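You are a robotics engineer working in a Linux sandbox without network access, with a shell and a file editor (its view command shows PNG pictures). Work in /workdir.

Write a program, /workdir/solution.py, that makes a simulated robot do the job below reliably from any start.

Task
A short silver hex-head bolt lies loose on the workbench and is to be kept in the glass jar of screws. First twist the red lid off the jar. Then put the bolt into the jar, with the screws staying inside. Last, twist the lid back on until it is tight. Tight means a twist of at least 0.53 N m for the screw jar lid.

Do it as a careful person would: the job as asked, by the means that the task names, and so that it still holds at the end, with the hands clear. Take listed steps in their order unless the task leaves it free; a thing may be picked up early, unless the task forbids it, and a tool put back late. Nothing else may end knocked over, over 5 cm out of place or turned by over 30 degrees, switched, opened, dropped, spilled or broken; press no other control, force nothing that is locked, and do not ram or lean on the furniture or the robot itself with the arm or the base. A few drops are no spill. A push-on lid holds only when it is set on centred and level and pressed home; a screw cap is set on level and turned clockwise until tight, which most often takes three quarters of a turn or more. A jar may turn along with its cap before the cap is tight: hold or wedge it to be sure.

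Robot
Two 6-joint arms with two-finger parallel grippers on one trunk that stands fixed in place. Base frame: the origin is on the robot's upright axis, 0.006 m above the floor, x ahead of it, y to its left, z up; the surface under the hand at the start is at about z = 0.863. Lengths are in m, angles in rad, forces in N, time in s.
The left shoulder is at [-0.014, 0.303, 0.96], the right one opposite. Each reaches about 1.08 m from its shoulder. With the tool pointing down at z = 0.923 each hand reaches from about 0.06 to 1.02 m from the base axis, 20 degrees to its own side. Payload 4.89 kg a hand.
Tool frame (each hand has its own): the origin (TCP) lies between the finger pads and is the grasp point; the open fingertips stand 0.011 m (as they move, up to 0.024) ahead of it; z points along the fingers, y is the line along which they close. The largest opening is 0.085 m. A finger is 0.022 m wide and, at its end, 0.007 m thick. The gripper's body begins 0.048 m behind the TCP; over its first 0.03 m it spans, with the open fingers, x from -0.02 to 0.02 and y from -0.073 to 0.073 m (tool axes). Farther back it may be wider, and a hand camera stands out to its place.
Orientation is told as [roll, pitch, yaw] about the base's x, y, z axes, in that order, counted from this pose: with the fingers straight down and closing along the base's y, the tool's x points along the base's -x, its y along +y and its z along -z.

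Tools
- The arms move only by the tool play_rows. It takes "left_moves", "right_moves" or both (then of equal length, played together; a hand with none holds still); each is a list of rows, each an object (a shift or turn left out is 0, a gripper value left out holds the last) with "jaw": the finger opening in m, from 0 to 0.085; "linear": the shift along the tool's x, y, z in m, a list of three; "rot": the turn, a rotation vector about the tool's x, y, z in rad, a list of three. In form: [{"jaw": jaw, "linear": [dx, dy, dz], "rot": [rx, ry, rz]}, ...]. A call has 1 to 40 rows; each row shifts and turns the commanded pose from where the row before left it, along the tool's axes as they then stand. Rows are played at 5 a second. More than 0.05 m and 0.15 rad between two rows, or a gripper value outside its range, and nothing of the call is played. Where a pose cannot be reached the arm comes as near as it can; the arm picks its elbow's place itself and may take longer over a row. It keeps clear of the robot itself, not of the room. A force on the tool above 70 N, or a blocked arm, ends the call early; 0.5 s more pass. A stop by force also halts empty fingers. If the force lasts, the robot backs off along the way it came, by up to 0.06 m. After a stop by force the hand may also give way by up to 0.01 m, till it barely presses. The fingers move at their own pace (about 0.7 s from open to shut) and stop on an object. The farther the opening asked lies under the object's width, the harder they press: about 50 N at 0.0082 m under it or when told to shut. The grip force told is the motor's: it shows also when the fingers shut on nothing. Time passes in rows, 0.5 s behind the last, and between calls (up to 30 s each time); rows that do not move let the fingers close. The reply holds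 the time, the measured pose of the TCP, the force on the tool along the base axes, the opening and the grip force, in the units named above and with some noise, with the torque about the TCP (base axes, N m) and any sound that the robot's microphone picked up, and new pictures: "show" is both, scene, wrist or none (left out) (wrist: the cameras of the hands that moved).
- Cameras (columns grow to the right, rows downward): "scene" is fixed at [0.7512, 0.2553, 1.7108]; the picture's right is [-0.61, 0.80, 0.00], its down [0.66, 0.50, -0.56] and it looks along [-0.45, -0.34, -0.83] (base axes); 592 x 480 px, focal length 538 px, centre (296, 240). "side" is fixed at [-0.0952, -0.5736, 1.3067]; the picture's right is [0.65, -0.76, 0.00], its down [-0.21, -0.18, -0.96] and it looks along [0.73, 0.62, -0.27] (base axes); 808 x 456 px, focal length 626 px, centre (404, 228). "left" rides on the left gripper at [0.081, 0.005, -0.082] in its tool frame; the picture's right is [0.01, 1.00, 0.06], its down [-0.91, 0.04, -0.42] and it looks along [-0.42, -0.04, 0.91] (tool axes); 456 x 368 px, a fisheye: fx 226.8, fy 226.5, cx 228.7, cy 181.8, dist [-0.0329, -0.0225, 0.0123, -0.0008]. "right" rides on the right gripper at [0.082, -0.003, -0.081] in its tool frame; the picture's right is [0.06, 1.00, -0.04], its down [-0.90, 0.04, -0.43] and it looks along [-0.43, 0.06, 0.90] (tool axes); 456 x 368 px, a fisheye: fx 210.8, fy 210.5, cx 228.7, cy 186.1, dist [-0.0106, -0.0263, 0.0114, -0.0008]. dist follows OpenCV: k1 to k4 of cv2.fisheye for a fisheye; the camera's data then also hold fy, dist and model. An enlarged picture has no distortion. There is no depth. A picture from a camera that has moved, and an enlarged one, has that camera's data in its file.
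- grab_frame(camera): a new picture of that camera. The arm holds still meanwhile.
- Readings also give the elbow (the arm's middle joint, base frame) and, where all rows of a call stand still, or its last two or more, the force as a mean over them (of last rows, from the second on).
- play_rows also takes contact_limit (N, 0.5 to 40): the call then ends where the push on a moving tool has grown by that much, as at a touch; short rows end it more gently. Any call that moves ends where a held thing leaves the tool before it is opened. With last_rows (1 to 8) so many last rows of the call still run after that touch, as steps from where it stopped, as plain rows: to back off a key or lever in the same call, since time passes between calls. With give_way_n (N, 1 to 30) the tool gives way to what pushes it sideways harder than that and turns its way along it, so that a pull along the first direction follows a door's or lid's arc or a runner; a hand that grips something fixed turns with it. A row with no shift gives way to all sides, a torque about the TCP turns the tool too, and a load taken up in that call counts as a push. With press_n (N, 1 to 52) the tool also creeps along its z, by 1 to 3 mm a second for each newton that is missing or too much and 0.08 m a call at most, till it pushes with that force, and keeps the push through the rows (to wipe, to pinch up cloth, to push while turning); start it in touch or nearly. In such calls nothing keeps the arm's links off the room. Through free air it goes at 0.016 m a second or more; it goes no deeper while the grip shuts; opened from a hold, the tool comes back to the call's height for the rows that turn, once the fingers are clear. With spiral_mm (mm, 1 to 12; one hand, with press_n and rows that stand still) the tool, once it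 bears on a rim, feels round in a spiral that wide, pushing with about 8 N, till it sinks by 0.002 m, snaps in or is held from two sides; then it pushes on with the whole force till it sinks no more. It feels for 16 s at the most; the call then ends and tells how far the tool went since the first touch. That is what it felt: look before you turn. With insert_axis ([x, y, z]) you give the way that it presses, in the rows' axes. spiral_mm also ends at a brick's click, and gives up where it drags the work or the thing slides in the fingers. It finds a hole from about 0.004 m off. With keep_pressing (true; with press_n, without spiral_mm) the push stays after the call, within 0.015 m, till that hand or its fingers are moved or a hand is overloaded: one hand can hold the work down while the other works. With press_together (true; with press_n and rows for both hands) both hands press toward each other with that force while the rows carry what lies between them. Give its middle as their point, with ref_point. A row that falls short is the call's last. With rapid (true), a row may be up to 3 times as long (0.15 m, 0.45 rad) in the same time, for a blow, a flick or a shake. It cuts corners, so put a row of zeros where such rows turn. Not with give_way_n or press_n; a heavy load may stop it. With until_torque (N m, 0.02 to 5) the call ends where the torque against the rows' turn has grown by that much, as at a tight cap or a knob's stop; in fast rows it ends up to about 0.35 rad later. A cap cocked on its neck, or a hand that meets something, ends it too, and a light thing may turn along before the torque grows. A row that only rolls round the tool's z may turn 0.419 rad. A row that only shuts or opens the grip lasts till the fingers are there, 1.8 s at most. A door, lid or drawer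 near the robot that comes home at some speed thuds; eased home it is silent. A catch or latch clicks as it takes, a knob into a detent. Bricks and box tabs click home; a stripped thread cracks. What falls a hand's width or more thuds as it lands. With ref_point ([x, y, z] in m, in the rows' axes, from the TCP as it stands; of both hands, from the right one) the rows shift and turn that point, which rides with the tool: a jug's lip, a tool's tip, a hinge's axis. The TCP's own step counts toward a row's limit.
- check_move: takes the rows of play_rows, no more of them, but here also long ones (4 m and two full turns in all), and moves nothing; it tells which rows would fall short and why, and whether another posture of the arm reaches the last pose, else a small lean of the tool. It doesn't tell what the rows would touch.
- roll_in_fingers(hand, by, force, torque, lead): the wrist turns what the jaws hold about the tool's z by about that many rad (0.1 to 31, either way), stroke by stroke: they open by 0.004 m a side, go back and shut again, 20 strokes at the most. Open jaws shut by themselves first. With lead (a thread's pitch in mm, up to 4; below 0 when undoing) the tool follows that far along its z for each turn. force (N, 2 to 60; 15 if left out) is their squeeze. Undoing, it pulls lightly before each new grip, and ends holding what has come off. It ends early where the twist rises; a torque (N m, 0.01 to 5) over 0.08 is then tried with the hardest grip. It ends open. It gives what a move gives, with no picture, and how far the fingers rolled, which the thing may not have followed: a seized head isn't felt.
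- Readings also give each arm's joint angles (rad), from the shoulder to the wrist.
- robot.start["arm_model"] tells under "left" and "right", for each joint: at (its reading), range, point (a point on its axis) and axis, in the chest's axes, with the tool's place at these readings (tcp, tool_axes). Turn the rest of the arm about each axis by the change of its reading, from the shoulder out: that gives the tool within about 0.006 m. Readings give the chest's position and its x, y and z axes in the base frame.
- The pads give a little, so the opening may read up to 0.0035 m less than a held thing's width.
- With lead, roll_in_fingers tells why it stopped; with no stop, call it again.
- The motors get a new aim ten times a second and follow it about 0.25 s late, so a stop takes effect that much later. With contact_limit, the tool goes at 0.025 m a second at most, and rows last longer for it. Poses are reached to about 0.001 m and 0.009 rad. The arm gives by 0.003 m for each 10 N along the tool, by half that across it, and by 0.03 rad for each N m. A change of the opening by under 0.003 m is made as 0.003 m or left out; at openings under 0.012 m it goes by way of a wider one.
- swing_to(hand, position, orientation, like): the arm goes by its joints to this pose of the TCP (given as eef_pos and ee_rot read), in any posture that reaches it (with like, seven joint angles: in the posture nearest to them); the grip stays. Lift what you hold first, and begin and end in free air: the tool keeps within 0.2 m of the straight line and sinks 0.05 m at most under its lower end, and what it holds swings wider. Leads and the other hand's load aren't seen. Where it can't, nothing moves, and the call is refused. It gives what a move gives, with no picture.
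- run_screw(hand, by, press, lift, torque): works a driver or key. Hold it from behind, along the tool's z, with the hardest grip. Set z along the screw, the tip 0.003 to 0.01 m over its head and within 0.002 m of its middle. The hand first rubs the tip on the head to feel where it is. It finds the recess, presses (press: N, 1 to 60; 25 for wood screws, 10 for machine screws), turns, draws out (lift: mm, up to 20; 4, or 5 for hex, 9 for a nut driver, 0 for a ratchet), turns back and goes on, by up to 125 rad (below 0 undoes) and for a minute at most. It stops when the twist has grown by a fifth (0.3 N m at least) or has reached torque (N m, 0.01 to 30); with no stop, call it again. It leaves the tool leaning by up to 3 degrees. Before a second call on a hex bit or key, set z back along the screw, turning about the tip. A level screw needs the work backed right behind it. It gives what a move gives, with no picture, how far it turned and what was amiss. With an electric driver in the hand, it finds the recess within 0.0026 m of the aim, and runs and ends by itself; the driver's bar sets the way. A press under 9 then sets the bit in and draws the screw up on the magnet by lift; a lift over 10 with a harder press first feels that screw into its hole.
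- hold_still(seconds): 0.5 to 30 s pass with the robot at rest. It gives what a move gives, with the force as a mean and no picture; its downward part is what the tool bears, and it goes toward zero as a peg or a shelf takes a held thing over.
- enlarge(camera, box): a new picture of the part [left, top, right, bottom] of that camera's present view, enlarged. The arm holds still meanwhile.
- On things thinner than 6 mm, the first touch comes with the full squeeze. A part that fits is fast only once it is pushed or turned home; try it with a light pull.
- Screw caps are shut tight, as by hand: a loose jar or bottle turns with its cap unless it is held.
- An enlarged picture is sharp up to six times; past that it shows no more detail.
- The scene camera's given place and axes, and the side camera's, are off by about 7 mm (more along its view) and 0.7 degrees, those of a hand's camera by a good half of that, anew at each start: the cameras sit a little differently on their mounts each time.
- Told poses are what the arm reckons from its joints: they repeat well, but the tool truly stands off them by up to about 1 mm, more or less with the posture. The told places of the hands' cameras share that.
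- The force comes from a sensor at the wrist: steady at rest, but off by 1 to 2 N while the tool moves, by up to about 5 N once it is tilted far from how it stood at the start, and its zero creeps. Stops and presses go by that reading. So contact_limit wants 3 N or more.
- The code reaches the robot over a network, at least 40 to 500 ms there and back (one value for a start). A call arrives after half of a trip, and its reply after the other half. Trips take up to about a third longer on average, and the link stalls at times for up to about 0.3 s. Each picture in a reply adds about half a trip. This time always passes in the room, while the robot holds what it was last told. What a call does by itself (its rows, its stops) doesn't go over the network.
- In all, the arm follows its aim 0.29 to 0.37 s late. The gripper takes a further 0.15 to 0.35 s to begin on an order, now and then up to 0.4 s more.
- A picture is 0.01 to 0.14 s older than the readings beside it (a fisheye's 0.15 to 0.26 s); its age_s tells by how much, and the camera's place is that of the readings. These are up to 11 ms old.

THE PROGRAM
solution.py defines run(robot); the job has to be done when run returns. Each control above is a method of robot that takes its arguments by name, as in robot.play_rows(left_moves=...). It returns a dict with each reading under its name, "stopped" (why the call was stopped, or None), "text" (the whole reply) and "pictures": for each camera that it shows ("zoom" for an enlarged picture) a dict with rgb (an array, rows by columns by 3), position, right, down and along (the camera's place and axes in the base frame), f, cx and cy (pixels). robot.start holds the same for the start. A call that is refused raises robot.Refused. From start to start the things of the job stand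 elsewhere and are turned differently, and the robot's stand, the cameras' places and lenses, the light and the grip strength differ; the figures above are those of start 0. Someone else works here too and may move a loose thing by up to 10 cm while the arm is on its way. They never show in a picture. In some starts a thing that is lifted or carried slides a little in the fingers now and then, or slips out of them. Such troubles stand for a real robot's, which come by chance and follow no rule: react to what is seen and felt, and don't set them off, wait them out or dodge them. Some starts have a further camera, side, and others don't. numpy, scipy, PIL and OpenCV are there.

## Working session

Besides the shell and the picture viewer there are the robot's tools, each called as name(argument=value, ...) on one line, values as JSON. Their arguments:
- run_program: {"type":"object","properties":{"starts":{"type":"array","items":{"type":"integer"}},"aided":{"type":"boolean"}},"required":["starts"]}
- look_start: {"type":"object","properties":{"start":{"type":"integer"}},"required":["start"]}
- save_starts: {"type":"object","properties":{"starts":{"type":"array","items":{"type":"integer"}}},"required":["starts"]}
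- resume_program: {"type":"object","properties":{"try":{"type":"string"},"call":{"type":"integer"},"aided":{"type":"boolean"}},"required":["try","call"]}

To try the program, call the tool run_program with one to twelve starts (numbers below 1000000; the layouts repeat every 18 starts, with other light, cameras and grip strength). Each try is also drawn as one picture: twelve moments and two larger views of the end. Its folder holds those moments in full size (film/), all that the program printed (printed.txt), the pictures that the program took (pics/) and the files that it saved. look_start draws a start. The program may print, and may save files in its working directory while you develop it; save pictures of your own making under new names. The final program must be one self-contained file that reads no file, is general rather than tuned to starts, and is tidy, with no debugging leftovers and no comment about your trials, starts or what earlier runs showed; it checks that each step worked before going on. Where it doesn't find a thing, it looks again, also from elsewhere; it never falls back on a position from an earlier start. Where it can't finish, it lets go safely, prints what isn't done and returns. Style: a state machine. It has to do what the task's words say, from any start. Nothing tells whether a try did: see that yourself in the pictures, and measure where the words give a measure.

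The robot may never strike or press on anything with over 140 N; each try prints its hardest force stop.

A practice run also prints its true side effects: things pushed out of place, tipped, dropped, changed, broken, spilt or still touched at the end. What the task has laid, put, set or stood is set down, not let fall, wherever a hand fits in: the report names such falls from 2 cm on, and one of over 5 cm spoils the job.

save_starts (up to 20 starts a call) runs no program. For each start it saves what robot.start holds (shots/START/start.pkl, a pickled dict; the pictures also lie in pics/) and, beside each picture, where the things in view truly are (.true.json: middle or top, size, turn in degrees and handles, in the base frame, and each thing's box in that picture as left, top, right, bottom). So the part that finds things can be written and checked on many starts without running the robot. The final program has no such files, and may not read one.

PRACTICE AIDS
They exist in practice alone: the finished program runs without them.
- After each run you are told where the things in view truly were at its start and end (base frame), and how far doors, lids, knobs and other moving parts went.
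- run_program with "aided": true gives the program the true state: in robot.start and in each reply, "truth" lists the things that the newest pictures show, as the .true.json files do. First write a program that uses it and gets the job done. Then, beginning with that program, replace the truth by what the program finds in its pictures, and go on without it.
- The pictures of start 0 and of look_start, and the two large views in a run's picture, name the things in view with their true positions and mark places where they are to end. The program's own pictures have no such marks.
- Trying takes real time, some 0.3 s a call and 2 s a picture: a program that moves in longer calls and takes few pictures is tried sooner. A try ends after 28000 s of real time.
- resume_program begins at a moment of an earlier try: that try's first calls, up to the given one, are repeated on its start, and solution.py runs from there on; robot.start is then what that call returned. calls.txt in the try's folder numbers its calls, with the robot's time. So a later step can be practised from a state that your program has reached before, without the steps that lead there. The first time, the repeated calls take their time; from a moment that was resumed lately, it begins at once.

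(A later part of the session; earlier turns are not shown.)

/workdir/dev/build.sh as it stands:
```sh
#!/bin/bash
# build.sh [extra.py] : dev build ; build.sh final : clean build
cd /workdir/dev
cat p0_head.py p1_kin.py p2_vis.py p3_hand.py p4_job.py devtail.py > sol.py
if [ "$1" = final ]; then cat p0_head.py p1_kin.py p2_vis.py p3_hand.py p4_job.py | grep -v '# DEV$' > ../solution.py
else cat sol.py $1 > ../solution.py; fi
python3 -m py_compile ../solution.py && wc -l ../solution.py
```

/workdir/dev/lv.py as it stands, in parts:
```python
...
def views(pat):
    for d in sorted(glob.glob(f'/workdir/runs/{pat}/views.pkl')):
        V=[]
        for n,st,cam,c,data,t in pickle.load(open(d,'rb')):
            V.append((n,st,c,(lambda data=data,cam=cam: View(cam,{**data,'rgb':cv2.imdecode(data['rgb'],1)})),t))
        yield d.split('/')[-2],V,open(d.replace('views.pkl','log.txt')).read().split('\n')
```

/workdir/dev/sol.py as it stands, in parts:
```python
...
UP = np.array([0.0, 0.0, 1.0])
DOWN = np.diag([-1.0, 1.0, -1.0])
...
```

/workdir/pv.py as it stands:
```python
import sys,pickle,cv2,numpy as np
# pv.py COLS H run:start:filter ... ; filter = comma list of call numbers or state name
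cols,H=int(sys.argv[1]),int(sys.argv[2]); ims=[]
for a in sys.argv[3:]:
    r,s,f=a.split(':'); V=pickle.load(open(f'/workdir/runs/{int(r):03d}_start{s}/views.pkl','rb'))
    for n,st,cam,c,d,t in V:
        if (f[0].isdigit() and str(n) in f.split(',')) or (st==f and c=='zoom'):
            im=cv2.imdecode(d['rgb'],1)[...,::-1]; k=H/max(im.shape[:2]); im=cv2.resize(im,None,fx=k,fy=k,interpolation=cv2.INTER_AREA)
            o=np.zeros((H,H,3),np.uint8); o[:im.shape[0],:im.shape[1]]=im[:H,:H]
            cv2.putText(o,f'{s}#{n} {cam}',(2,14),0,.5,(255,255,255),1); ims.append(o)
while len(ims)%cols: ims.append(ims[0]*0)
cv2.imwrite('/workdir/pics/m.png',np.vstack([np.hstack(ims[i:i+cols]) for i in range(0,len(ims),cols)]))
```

```bash
cd /workdir && ./lg 14 22 v | sed -E 's/J\[[^]]*\]y-?[0-9]+t[0-9]+//; s/ lid\[.*//; s/; the commanded pose is now the measured one//' | awk '/STATE take_bolt/{p=1} /STATE recover/{p=0} /STATE locate_bolt/{p=0} p' | cut -c1-190; for s in 2 11; do ./lg 11 $s v | sed -E 's/J\[[^]]*\]y-?[0-9]+t[0-9]+//; s/ lid\[.*//; s/; the commanded pose is now the measured one//' | grep -B4 -m1 'left the tool' | cut -c1-190; done
```

```text
STATE take_bolt  #58 t=126.6  bolt[.624,.118,.875]y141t0 
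!FAULT bolt2 (-.03,.0)
  .59 130.2 l n3 [.5467,.1562,.9923] q6 2.873 w.026 g.1 f[-.1,-.5,1.1] tz.01  bolt[.624,.118,.875]y141t0 
  .60 132.9 l n9 [.629,.1146,.9404] q6 2.761 w.026 g.1 f[-1.1,-.1,1.7] tz.12  bolt[.624,.118,.875]y141t0 
  .61 135.7 l n9 [.6292,.1144,.9061] q6 2.761 w.026 g.0 f[-.6,-.5,2.0] tz.15  bolt[.624,.118,.875]y141t0 
  .62 139.0 l n16 [.629,.1145,.8912] q6 2.761 w.026 g.0 f[-.8,-.7,3.1] tz.18 TOUCH12  bolt[.624,.118,.875]y141t0 
pinch [.     .     .0003]
  .63 140.1 l n1 [.6291,.1144,.8921] q6 2.761 w.026 g.1 f[-.8,-.5,2.0] tz.14  bolt[.624,.118,.875]y141t0 
  .64 142.0 l n3 [.6291,.1144,.8922] q6 2.761 w.0173 g60.3 f[-.8,-.3,2.1] tz.14  bolt[.624,.118,.875]y142t0 
  .65 143.9 l n3 [.6291,.1144,.8921] q6 2.761 w.0255 g.1 f[-.8,-.6,2.2] tz.15  bolt[.624,.118,.875]y142t0 
  .66 145.4 l n3 [.629,.1145,.922] q6 2.761 w.0255 g.0 f[-.3,-.4,1.0] tz.09  bolt[.624,.118,.875]y142t0 
STATE take_bolt  #69 t=148.2  bolt[.624,.118,.875]y142t0 
  .70 152.4 l n9 [.6056,.1334,.9409] q6 2.737 w.0255 g.1 f[-1.2,-.3,2.0] tz.17  bolt[.624,.118,.875]y142t0 
  .71 155.1 l n9 [.606,.1334,.9059] q6 2.737 w.0255 g.1 f[-1.0,-1.0,1.7] tz.21  bolt[.624,.118,.875]y142t0 
  .72 158.4 l n16 [.6055,.1338,.891] q6 2.737 w.0255 g.1 f[-1.1,-.6,2.7] tz.2 TOUCH13  bolt[.624,.118,.875]y142t0 
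pinch [. . .]
  .73 159.6 l n1 [.6052,.1339,.8919] q6 2.737 w.0255 g.1 f[-1.3,-.2,2.3] tz.15  bolt[.624,.118,.875]y142t0 
  .74 161.7 l n3 [.6052,.1339,.892] q6 2.737 w.01 g60.6 f[-1.6,-.2,2.2] tz.17  bolt[.624,.119,.875]y141t0 
  .75 163.2 l n3 [.6054,.1339,.9222] q6 2.737 w.01 g61.3 f[-.9,-.4,1.6] tz.14  bolt[.624,.119,.905]y141t0 
STATE insert_bolt  #75 t=163.2  bolt[.624,.119,.905]y141t0 
  .76 164.7 l n3 [.6055,.1338,.9525] q6 2.737 w.01 g60.8 f[-1.3,-.8,1.6] tz.19  bolt[.624,.119,.936]y141t0 
  .77 167.1 l n16 [.5753,.081,1.047] q6 2.709 w.0 g49.2 f[-.7,.0,1.8] tz.07 stopped in row 7 (left hand): the held thing left the tool  bolt[.613,.079,.874]y-117t90 
  !EXTRA #77 {'heard': 'thud'} stopped in row 7 (left hand): the held thing left the tool
STATE take_bolt  #103 t=220.2  bolt[.522,.175,.874]y-117t90 
  .104 224.4 l n9 [.5079,.1569,.9409] q6 -1.454 w.0255 g.1 f[1.3,-1.6,-2.3] tz.25  bolt[.522,.175,.874]y-117t90 
  .105 227.1 l n9 [.5082,.1567,.906] q6 -1.454 w.0255 g.2 f[1.3,-1.9,-2.4] tz.26  bolt[.522,.175,.874]y-117t90 
  .106 230.5 l n16 [.508,.1569,.8912] q6 -1.454 w.0255 g.0 f[1.5,-2.0,-2.1] tz.29 TOUCH13  bolt[.522,.175,.874]y-117t90 
pinch [.     .     .0003]
  .107 231.7 l n1 [.5081,.1568,.8919] q6 -1.454 w.0255 g.1 f[1.7,-1.7,-3.4] tz.29  bolt[.522,.175,.874]y-117t90 
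  .108 233.8 l n3 [.5081,.1568,.8919] q6 -1.454 w.01 g61.0 f[1.6,-1.5,-3.4] tz.27  bolt[.521,.176,.874]y-118t90 
  .109 235.3 l n3 [.508,.1571,.9221] q6 -1.454 w.01 g60.2 f[1.2,-1.8,-3.3] tz.22  bolt[.521,.176,.904]y-118t90 
STATE insert_bolt  #109 t=235.3  bolt[.521,.176,.904]y-118t90 
  .110 236.8 l n3 [.5079,.157,.9524] q6 -1.454 w.01 g60.8 f[1.0,-1.7,-3.8] tz.2  bolt[.521,.176,.934]y-118t90 
  .111 238.6 l n15 [.5048,.133,1.0106] q6 -1.45 w.0 g48.9 f[1.0,-1.8,-2.2] tz.18 stopped in row 5 (left hand): the held thing left the tool  bolt[.562,.166,.872]y-30t172 
  !EXTRA #111 {} stopped in row 5 (left hand): the held thing left the tool
STATE take_bolt  #141 t=297.0  bolt[.52,.178,.872]y-90t172 
  .142 301.2 l n9 [.5186,.155,.9412] q6 -.815 w.0255 g.0 f[.7,-2.0,-4.1] tz.1  bolt[.52,.178,.872]y-90t172 
  .143 303.9 l n9 [.5186,.1565,.9062] q6 -.819 w.0255 g.1 f[1.4,-1.4,-3.6] tz.18  bolt[.52,.178,.872]y-90t172 
  .144 307.4 l n16 [.5187,.1562,.891] q6 -.817 w.0255 g.1 f[1.6,-.6,-3.5] tz.21 TOUCH13  bolt[.52,.178,.872]y-90t172 
pinch [. . .]
  .145 308.5 l n1 [.5186,.1563,.892] q6 -.819 w.0255 g.2 f[1.1,-.8,-3.4] tz.14  bolt[.52,.178,.872]y-90t172 
  .146 310.6 l n3 [.5187,.1563,.892] q6 -.81 w.01 g60.2 f[1.3,-1.1,-3.2] tz.18  bolt[.519,.178,.872]y-90t172 
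  .147 312.1 l n3 [.5182,.1558,.9229] q6 -.81 w.01 g60.4 f[.8,-1.4,-4.4] tz.09  bolt[.519,.178,.903]y-90t172 
STATE insert_bolt  #147 t=312.1  bolt[.519,.178,.903]y-90t172 
  .148 313.7 l n3 [.5188,.1553,.9521] q6 -.808 w.0 g49.2 f[1.2,-1.7,-4.1] tz.14 stopped in row 3 (left hand): the held thing left the tool  bolt[.563,.154,.875]y-61t0 
  !EXTRA #148 {} stopped in row 3 (left hand): the held thing left the tool
  .59 135.2 l n3 [.6549,.1655,.8967] q6 2.976 w.0101 g86.1 f[1.0,-.6,2.3] tz.09  bolt[.678,.157,.88]y158t0 
  .60 136.7 l n3 [.6549,.1655,.9269] q6 2.976 w.0101 g86.5 f[1.0,.0,1.6] tz.02  bolt[.678,.157,.91]y158t0 
STATE insert_bolt  #60 t=136.7  bolt[.678,.157,.91]y158t0 
  .61 138.2 l n3 [.6549,.1655,.9564] q6 2.976 w.0101 g87.2 f[1.4,-.2,1.2] tz.02  bolt[.678,.157,.939]y158t0 
  .62 140.3 l n15 [.6283,.1427,1.0515] q6 2.974 w.0 g69.2 f[1.3,.5,1.5] tz-.04 stopped in row 6 (left hand): the held thing left the tool  bolt[.667,.159,.894]y-66t94 
  .71 180.3 l n3 [.5291,.4051,.8987] q6 2.585 w.01 g88.8 f[.9,-2.7,1.9] tz.29  bolt[.552,.401,.882]y168t0 
  .72 182.1 l n3 [.5296,.4052,.9293] q6 2.585 w.01 g88.3 f[1.1,-2.7,.7] tz.29  bolt[.553,.401,.913]y168t0 
STATE insert_bolt  #72 t=182.1  bolt[.553,.401,.913]y168t0 
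  .73 183.8 l n3 [.5297,.4051,.9593] q6 2.585 w.01 g89.0 f[1.0,-3.0,1.3] tz.33  bolt[.553,.401,.943]y168t0 
  .74 187.9 l n27 [.4879,.0473,1.0161] q6 2.717 w.0 g62.2 f[-.8,-.3,1.7] tz.05 stopped in row 16 (left hand): the held thing left the tool  bolt[.498,.086,.882]y132t0 
```

```bash
cd /workdir/dev && cat > e5.py <<'E'

class dev_job:
    def __init__(self, robot):
        self.robot = robot
    def run(self):
        r = self.robot
        def shot():
            r.enlarge(camera='left', box=[180, 170, 290, 280])
        r.play_rows(left_moves=[{'jaw': 0.0}, {}, {}]); shot()
        R = Rotation.from_euler("xyz", r.start['left_ee_rot']).as_matrix() @ DOWN
        for k in range(5):
            r.play_rows(left_moves=[{'linear': (R.T @ UP * 0.01).tolist()}] * 3); shot()
            r.play_rows(left_moves=[{}] * 40); shot()
E
./build.sh e5.py; cd ..; for a in "21 90" "27 88" "30 62"; do set -- $a; ./lg 14 $1 v | grep -B3 "^  \.$2 " | sed -E 's/J\[[^]]*\]y-?[0-9]+t[0-9]+//; s/ lid\[.*//' | cut -c1-150; done
```

```text
1417 ../solution.py
measured fit_bolt [.5435 .3447 .8718 1.7558]
STATE relay_bolt  #88 t=184.7  bolt[.543,.345,.876]y102t0 
  .89 188.2 l n3 [.5073,.4218,.9915] q6 1.618 w.0255 g.0 f[-.3,-1.0,.2] tz.0  bolt[.543,.345,.876]y102t0 
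  .90 190.2 l n5 [.5433,.3489,.9405] q6 1.628 w.0255 g.1 f[-1.0,.3,.4] tz.01  bolt[.49,.408,.876]y101t0 
measured fit_bolt [.4147 .2996 .8659 3.078 ]
STATE relay_bolt  #86 t=189.0  bolt[.415,.299,.869]y176t0 
  .87 192.1 l n3 [.4143,.3737,.986] q6 1.492 w.0264 g.0 f[.6,-.6,.1] tz-.01  bolt[.415,.299,.869]y176t0 
  .88 195.9 l n15 [.4114,.3,.9355] q6 -.108 w.0264 g.1 f[-.1,-.2,.3] tz-.02  bolt[.432,.221,.869]y176t0 
STATE relay_bolt  #60 t=145.7  bolt[.592,.239,.87]y-109t0 
!FAULT bolt2 (.02,.0)
  .61 150.1 l n3 [.5494,.175,.9877] q6 -1.88 w.026 g.1 f[.2,.0,-1.4] tz.03  bolt[.592,.239,.87]y-109t0 
  .62 152.0 l n4 [.5846,.2175,.9377] q6 -1.756 w.026 g.1 f[-.2,-.1,-.9] tz.0  bolt[.603,.183,.87]y-109t0 
```

resume_program(try="014_start22", call=73, aided=true)

```text
start 22: the program ran to its end; ended at 219 s after 22 calls; force stops 0; side effects: screw jar is still touched; picture: runs/017_start22/film.png
truly, at the start (base frame, m): screw jar middle [0.486, -0.072, 0.916], turned -137.0 degrees; short hex bolt middle [0.624, 0.118, 0.875], turned 141.0 degrees; screw jar lid middle [0.486, -0.072, 0.961], turned -137.0 degrees; steel nail middle [0.69, 0.307, 0.93], slid to 0.0 (shut 0.0, open 0.021); cordless screwdriver bit middle [0.729, -0.411, 1.032], turned to -0.0 degrees (shut 0.0, open 360.0); pine block middle [0.651, -0.237, 0.887], turned -7.0 degrees; cork sanding block middle [0.608, -0.336, 0.883], turned 8.0 degrees; oak block middle [0.655, -0.147, 0.887], turned 0.0 degrees
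truly, at the end (base frame, m): screw jar middle [0.486, -0.071, 0.916], turned -136.0 degrees; short hex bolt middle [0.637, 0.108, 0.89], turned -38.0 degrees; screw jar lid middle [0.52, 0.063, 0.875], turned 172.0 degrees; beech block middle [0.658, -0.057, 0.887], turned 2.0 degrees; oak block middle [0.655, -0.147, 0.887], turned 0.0 degrees; steel nail middle [0.69, 0.307, 0.93], slid to 0.0 (shut 0.0, open 0.021); joiner mallet middle [0.806, 0.029, 0.895], turned 173.0 degrees; pine block middle [0.651, -0.237, 0.887], turned -7.0 degrees; cross-pein hammer middle [0.817, 0.172, 0.879], turned -179.0 degrees; nailing block middle [0.691, 0.342, 0.892], turned 88.0 degrees; joiner bench bit drawer middle [0.636, -0.019, 0.681], slid to 0.0 (shut 0.0, open 0.336); cork sanding block middle [0.608, -0.336, 0.883], turned 8.0 degrees; tape measure middle [0.919, 0.231, 0.883], turned 18.0 degrees; wide bench chisel middle [0.87, -0.144, 0.88], turned 1.0 degrees; cordless screwdriver bit middle [0.729, -0.411, 1.032], turned to -0.0 degrees (shut 0.0, open 360.0); medium bench chisel middle [0.868, -0.195, 0.88], turned -2.0 degrees
truly, parts that move: steel nail slides from 0 (shut) to 21 (open) mm: 0 at the start, 0 to 0 on the way, 0 at the end; cordless screwdriver bit turns from 0 (shut) to 360 (open) degrees: -0 at the start, -0 to -0 on the way, -0 at the end; joiner bench bit drawer slides from 0 (shut) to 336 (open) mm: 0 at the start, 0 to 0 on the way, 0 at the end
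```

```bash
cd /workdir && ./lg 17 22 v | sed -E 's/J\[[^]]*\]y-?[0-9]+t[0-9]+//; s/ lid\[.*//' | cut -c1-170; python3 pv.py 4 360 17:22:2,4,6,8,10,14,18,22
```

```text
  .1 161.7 l n3 [.6051,.1338,.8924] q6 2.737 w.01 g60.4 f[-1.4,.0,2.2] tz.14  bolt[.624,.119,.875]y141t0 
  .3 163.7 l n3 [.6053,.134,.9223] q6 2.737 w.01 g60.7 f[-1.0,.2,1.6] tz.08  bolt[.624,.119,.905]y141t0 
  .5 173.1 l n40 [.6054,.134,.9222] q6 2.737 w.01 g60.8 f[-1.4,.2,1.6] tz.11  bolt[.624,.119,.905]y141t0 
  .7 175.1 l n3 [.6053,.1337,.9521] q6 2.737 w.01 g60.8 f[-.6,-.9,1.4] tz.14  bolt[.624,.119,.935]y141t0 
  .9 184.5 l n40 [.6053,.1337,.9519] q6 2.737 w.01 g60.8 f[-.7,-.8,1.2] tz.14  bolt[.624,.119,.935]y142t0 
  .11 186.5 l n3 [.6053,.1337,.982] q6 2.737 w.01 g60.8 f[-1.5,-.8,1.7] tz.19  bolt[.624,.119,.965]y142t0 
  .13 195.9 l n40 [.6052,.1336,.9822] q6 2.737 w.01 g61.0 f[-1.2,-.4,1.7] tz.14  bolt[.624,.119,.965]y142t0 
  .15 197.9 l n3 [.6045,.1329,1.0122] q6 2.738 w.01 g60.8 f[-1.1,-.3,1.3] tz.12  bolt[.624,.118,.995]y142t0 
  .17 207.2 l n40 [.6046,.1329,1.0123] q6 2.738 w.01 g61.0 f[-1.0,-.3,1.1] tz.11  bolt[.624,.118,.995]y142t0 
  .19 209.4 l n3 [.6052,.1333,1.0424] q6 2.738 w.0 g49.3 f[-1.0,-.1,1.1] tz.11 stopped in row 3 (left hand): the held thing left the tool; the commanded pose is now the m
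  !EXTRA #19 {'heard': 'thud'} stopped in row 3 (left hand): the held thing left the tool; the commanded pose is now the measured one
  .21 218.8 l n40 [.6052,.1333,1.0424] q6 2.738 w.0 g48.4 f[-.9,.0,1.0] tz.09  bolt[.637,.108,.89]y-38t94 
STATE end  #22 t=218.8  bolt[.637,.108,.89]y-38t94 
cpu .3599
```

View /workdir/pics/m.png

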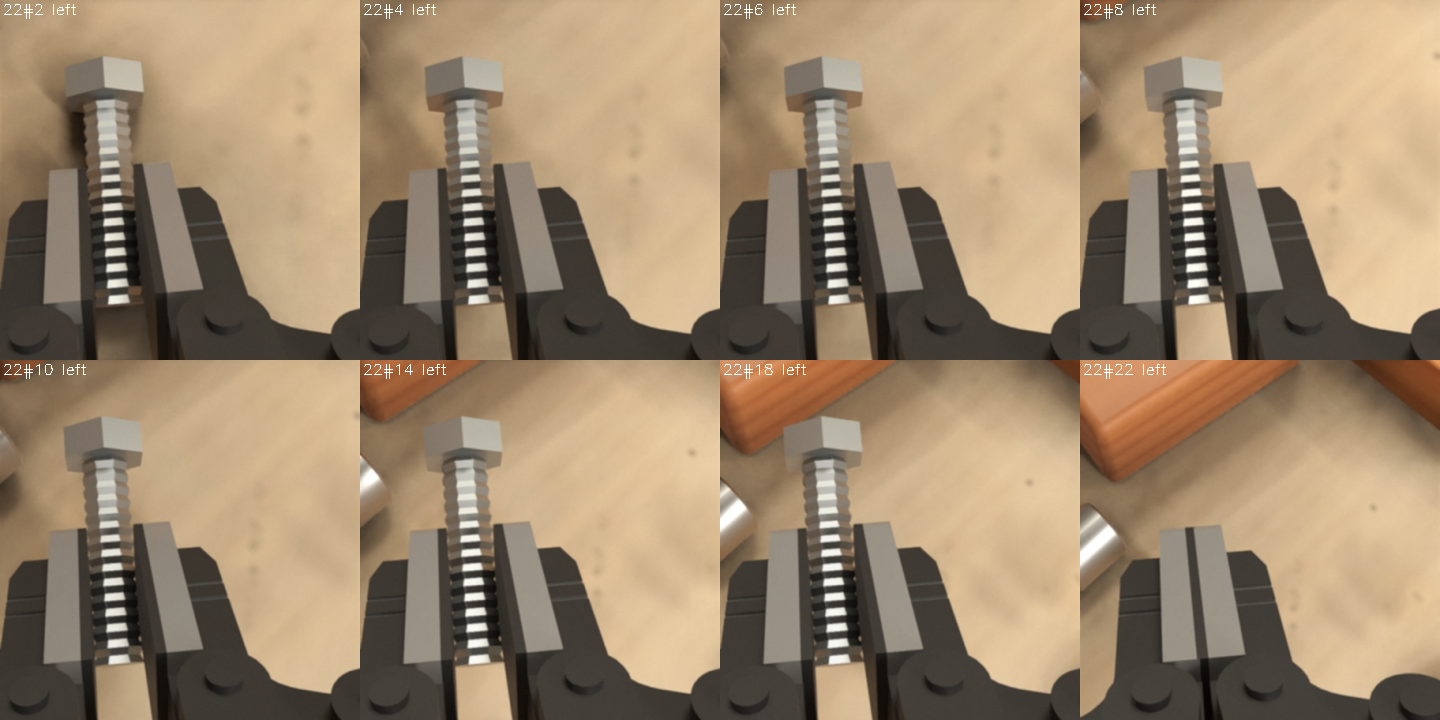

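```bash
cd /workdir && python3 pv.py 7 215 $(for s in 2 7 13 14 15 16 17 19 20 21 23; do echo 13:$s:insert_bolt; done) $(for s in 18 19 20 21 24 25 27 30 31 34; do echo 14:$s:insert_bolt; done); grep -h '^release' runs/01[34]_*/log.txt | cut -c9- | tr '\n' ' '
```

```text
0.0880 0.0880 0.0880 0.0880 0.0880 0.0880 0.0880 0.0880 0.0880 0.0880 0.0880 0.0880 0.0880 0.0880 0.0880 0.0880 0.0880 0.0880 0.0880 0.0880 0.0880 
```

View /workdir/pics/m.png

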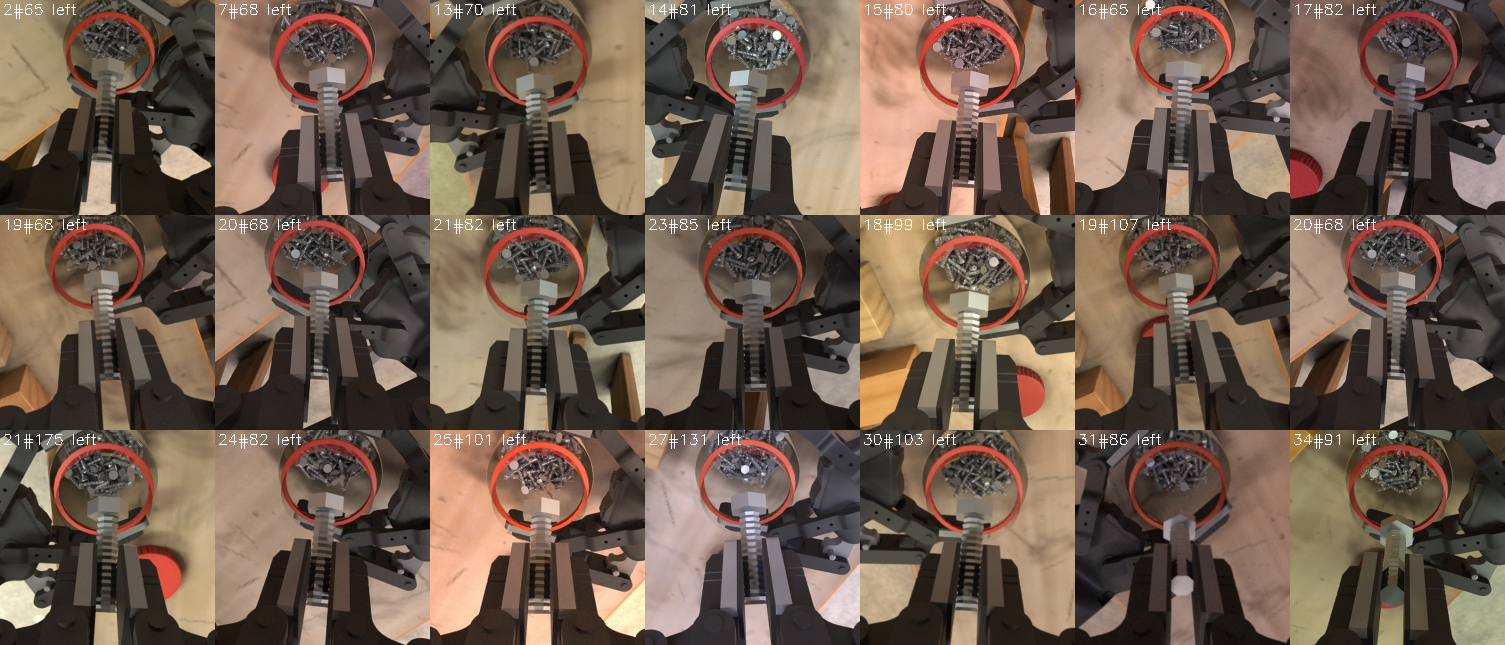

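```bash
cd /workdir && ./lg 14 27 v | sed -E 's/ bolt\[[^]]*\]y-?[0-9]+t[0-9]+//; s/; the commanded pose is now the measured one//' | sed -n '/^  \.4[5] /,/^  \.6[3] /p;/^  \.180 /p' | cut -c1-170; ./lg 14 31 | grep -A2 'STATE locate_bolt' | cut -c1-120;  ./lg 14 34 | grep -A2 'STATE locate_bolt'| cut -c1-120; python3 - <<'E'
import pickle
for s in (24,):
    V=pickle.load(open(f'/workdir/runs/014_start{s}/views.pkl','rb'))
    print(s,[(n,st[:6]) for n,st,cam,c,d,t in V if st in('look_into_jar','seek_lid') and c=='zoom'])
E
python3 pv.py 4 330 14:24:seek_lid 14:20:take_lid 14:26:locate_bolt
```

```text
  .45 102.2 l n33 [.5196,.0001,.911] q6 -.527 w.0696 g.0 f[.6,-.4,-.4] tz.01 J[.59,-.113,.91]y152t0  lid[.59,-.113,.958]y113t0
STATE recover  #45 t=102.2 J[.59,-.113,.91]y152t0  lid[.59,-.113,.958]y113t0
  .46 104.8 l n9 [.5198,-.0001,.9704] q6 -.527 w.0696 g.0 f[-.1,-.6,-.3] tz-.02 J[.59,-.113,.91]y152t0  lid[.59,-.113,.958]y113t0
  .47 106.8 l n3 [.5198,-.0001,.9705] q6 -.527 w.0256 g.1 f[.0,-.3,-.3] tz-.03 J[.59,-.113,.91]y152t0  lid[.59,-.113,.958]y113t0
STATE seek_lid  #47 t=106.8 J[.59,-.113,.91]y152t0  lid[.59,-.113,.958]y113t0
  .48 109.5 l n9 [.6142,-.1914,1.0906] q6 -.548 w.0256 g.0 f[.1,.3,-.4] tz-.01 J[.59,-.113,.91]y152t0  lid[.59,-.113,.958]y113t0
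measured fit_circle [ .5906 -.1129  .9699]
STATE unscrew  #50 t=109.5 J[.59,-.113,.91]y152t0  lid[.59,-.113,.958]y113t0
  .51 111.4 l n3 [.6142,-.1912,1.0835] q6 -.548 w.0256 g.1 f[.5,-.6,-.1] tz.0 J[.59,-.113,.91]y152t0  lid[.59,-.113,.958]y113t0
measured fit_circle [ .5907 -.1128  .9629]
  .54 116.1 l n17 [.5897,-.1128,1.0043] q6 -2.71 w.0765 g.1 f[.0,-.2,.1] tz-.01 J[.59,-.113,.91]y152t0  lid[.59,-.113,.958]y113t0
  .55 117.5 l n3 [.5911,-.1126,1.0029] q6 -2.709 w.0765 g.2 f[.1,-.5,.6] tz.0 J[.59,-.113,.91]y152t0  lid[.59,-.113,.958]y113t0
  .56 119.9 l n8 [.591,-.1125,.9718] q6 -2.709 w.0765 g.1 f[.3,-.4,.1] tz.0 J[.59,-.113,.91]y152t0  lid[.59,-.113,.958]y113t0
  .57 121.9 l n3 [.591,-.1125,.9721] q6 -2.709 w.0608 g72.9 f[1.1,-.5,.6] tz.0 J[.59,-.113,.91]y152t0  lid[.59,-.113,.958]y113t0
  .58 124.8 l n10 [.5895,-.1125,.9723] q6 -2.491 w.0608 g72.4 f[-4.8,2.3,3.9] tz-2.63 J[.588,-.113,.91]y161t1  lid[.589,-.113,.958]y126t0
  .59 127.7 l n39 [.5841,-.1276,.9762] q6 -1.21 w.0509 g.1 f[.5,-.5,-.3] tz-.02 stopped in row 10 (left hand): the held thing left the tool J[.594,-.101,.911]y161t3  lid[
  !EXTRA #59 {} stopped in row 10 (left hand): the held thing left the tool
  .60 129.9 l n7 [.5838,-.128,1.0016] q6 -1.201 w.0509 g.1 f[.5,.1,-.5] tz-.02 J[.593,-.1,.911]y161t3  lid[.595,-.098,.959]y125t3
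  .61 131.7 l n3 [.5838,-.128,1.0016] q6 -1.201 w.0768 g.1 f[.7,.1,-.4] tz-.03 J[.593,-.1,.911]y161t3  lid[.595,-.098,.959]y125t3
  .62 133.1 l n3 [.5839,-.128,1.0411] q6 -1.201 w.0768 g.1 f[-.1,-.3,-.9] tz-.02 J[.593,-.1,.911]y161t3  lid[.595,-.098,.959]y125t3
STATE unscrew  #62 t=133.1 J[.593,-.1,.911]y161t3  lid[.595,-.098,.959]y125t3
  .63 134.8 l n4 [.5583,-.1895,1.0827] q6 -1.197 w.0768 g.1 f[.3,-.2,-.5] tz-.01 J[.593,-.1,.911]y161t3  lid[.595,-.098,.959]y125t3
  .180 401.6 r n6 [.5999,-.1297,.9213] q6 -.042 w.0691 g82.8 f[-2.2,-2.9,2.3] tz.16 J[.601,-.13,.911]y161t1  lid[.601,-.129,.956]y156t1
STATE locate_bolt #51 t=121.5 bolt[.534,.265,.877]y-81t0 lid[.568,-.047,.876]y-100t0
boltfit .8547 .0000 .6909 .0370
measured fit_bolt [ .5339 .2654 .8731 -1.3906]
--
STATE locate_bolt #70 t=164.5 bolt[.537,.252,.892]y100t94 lid[.568,-.047,.876]y-100t0
boltfit .4846 1.0000 .8455 .0222
measured fit_bolt [.5371 .2514 .8731 nan]
STATE locate_bolt #53 t=113.4 bolt[.562,.063,.882]y147t0 lid[.504,-.049,.882]y57t0
boltfit .8763 .0000 .6973 .0485
measured fit_bolt [.5642 .0633 .8791 2.5654]
--
STATE locate_bolt #71 t=152.4 bolt[.551,.071,.897]y-34t94 lid[.504,-.049,.882]y57t0
boltfit .4907 1.0000 .8948 .0445
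measured fit_bolt [.5507 .0718 .8791 nan]
24 [(52, 'look_i'), (93, 'look_i'), (111, 'seek_l'), (117, 'look_i'), (120, 'look_i'), (123, 'look_i'), (126, 'look_i'), (129, 'look_i'), (132, 'look_i')]
```

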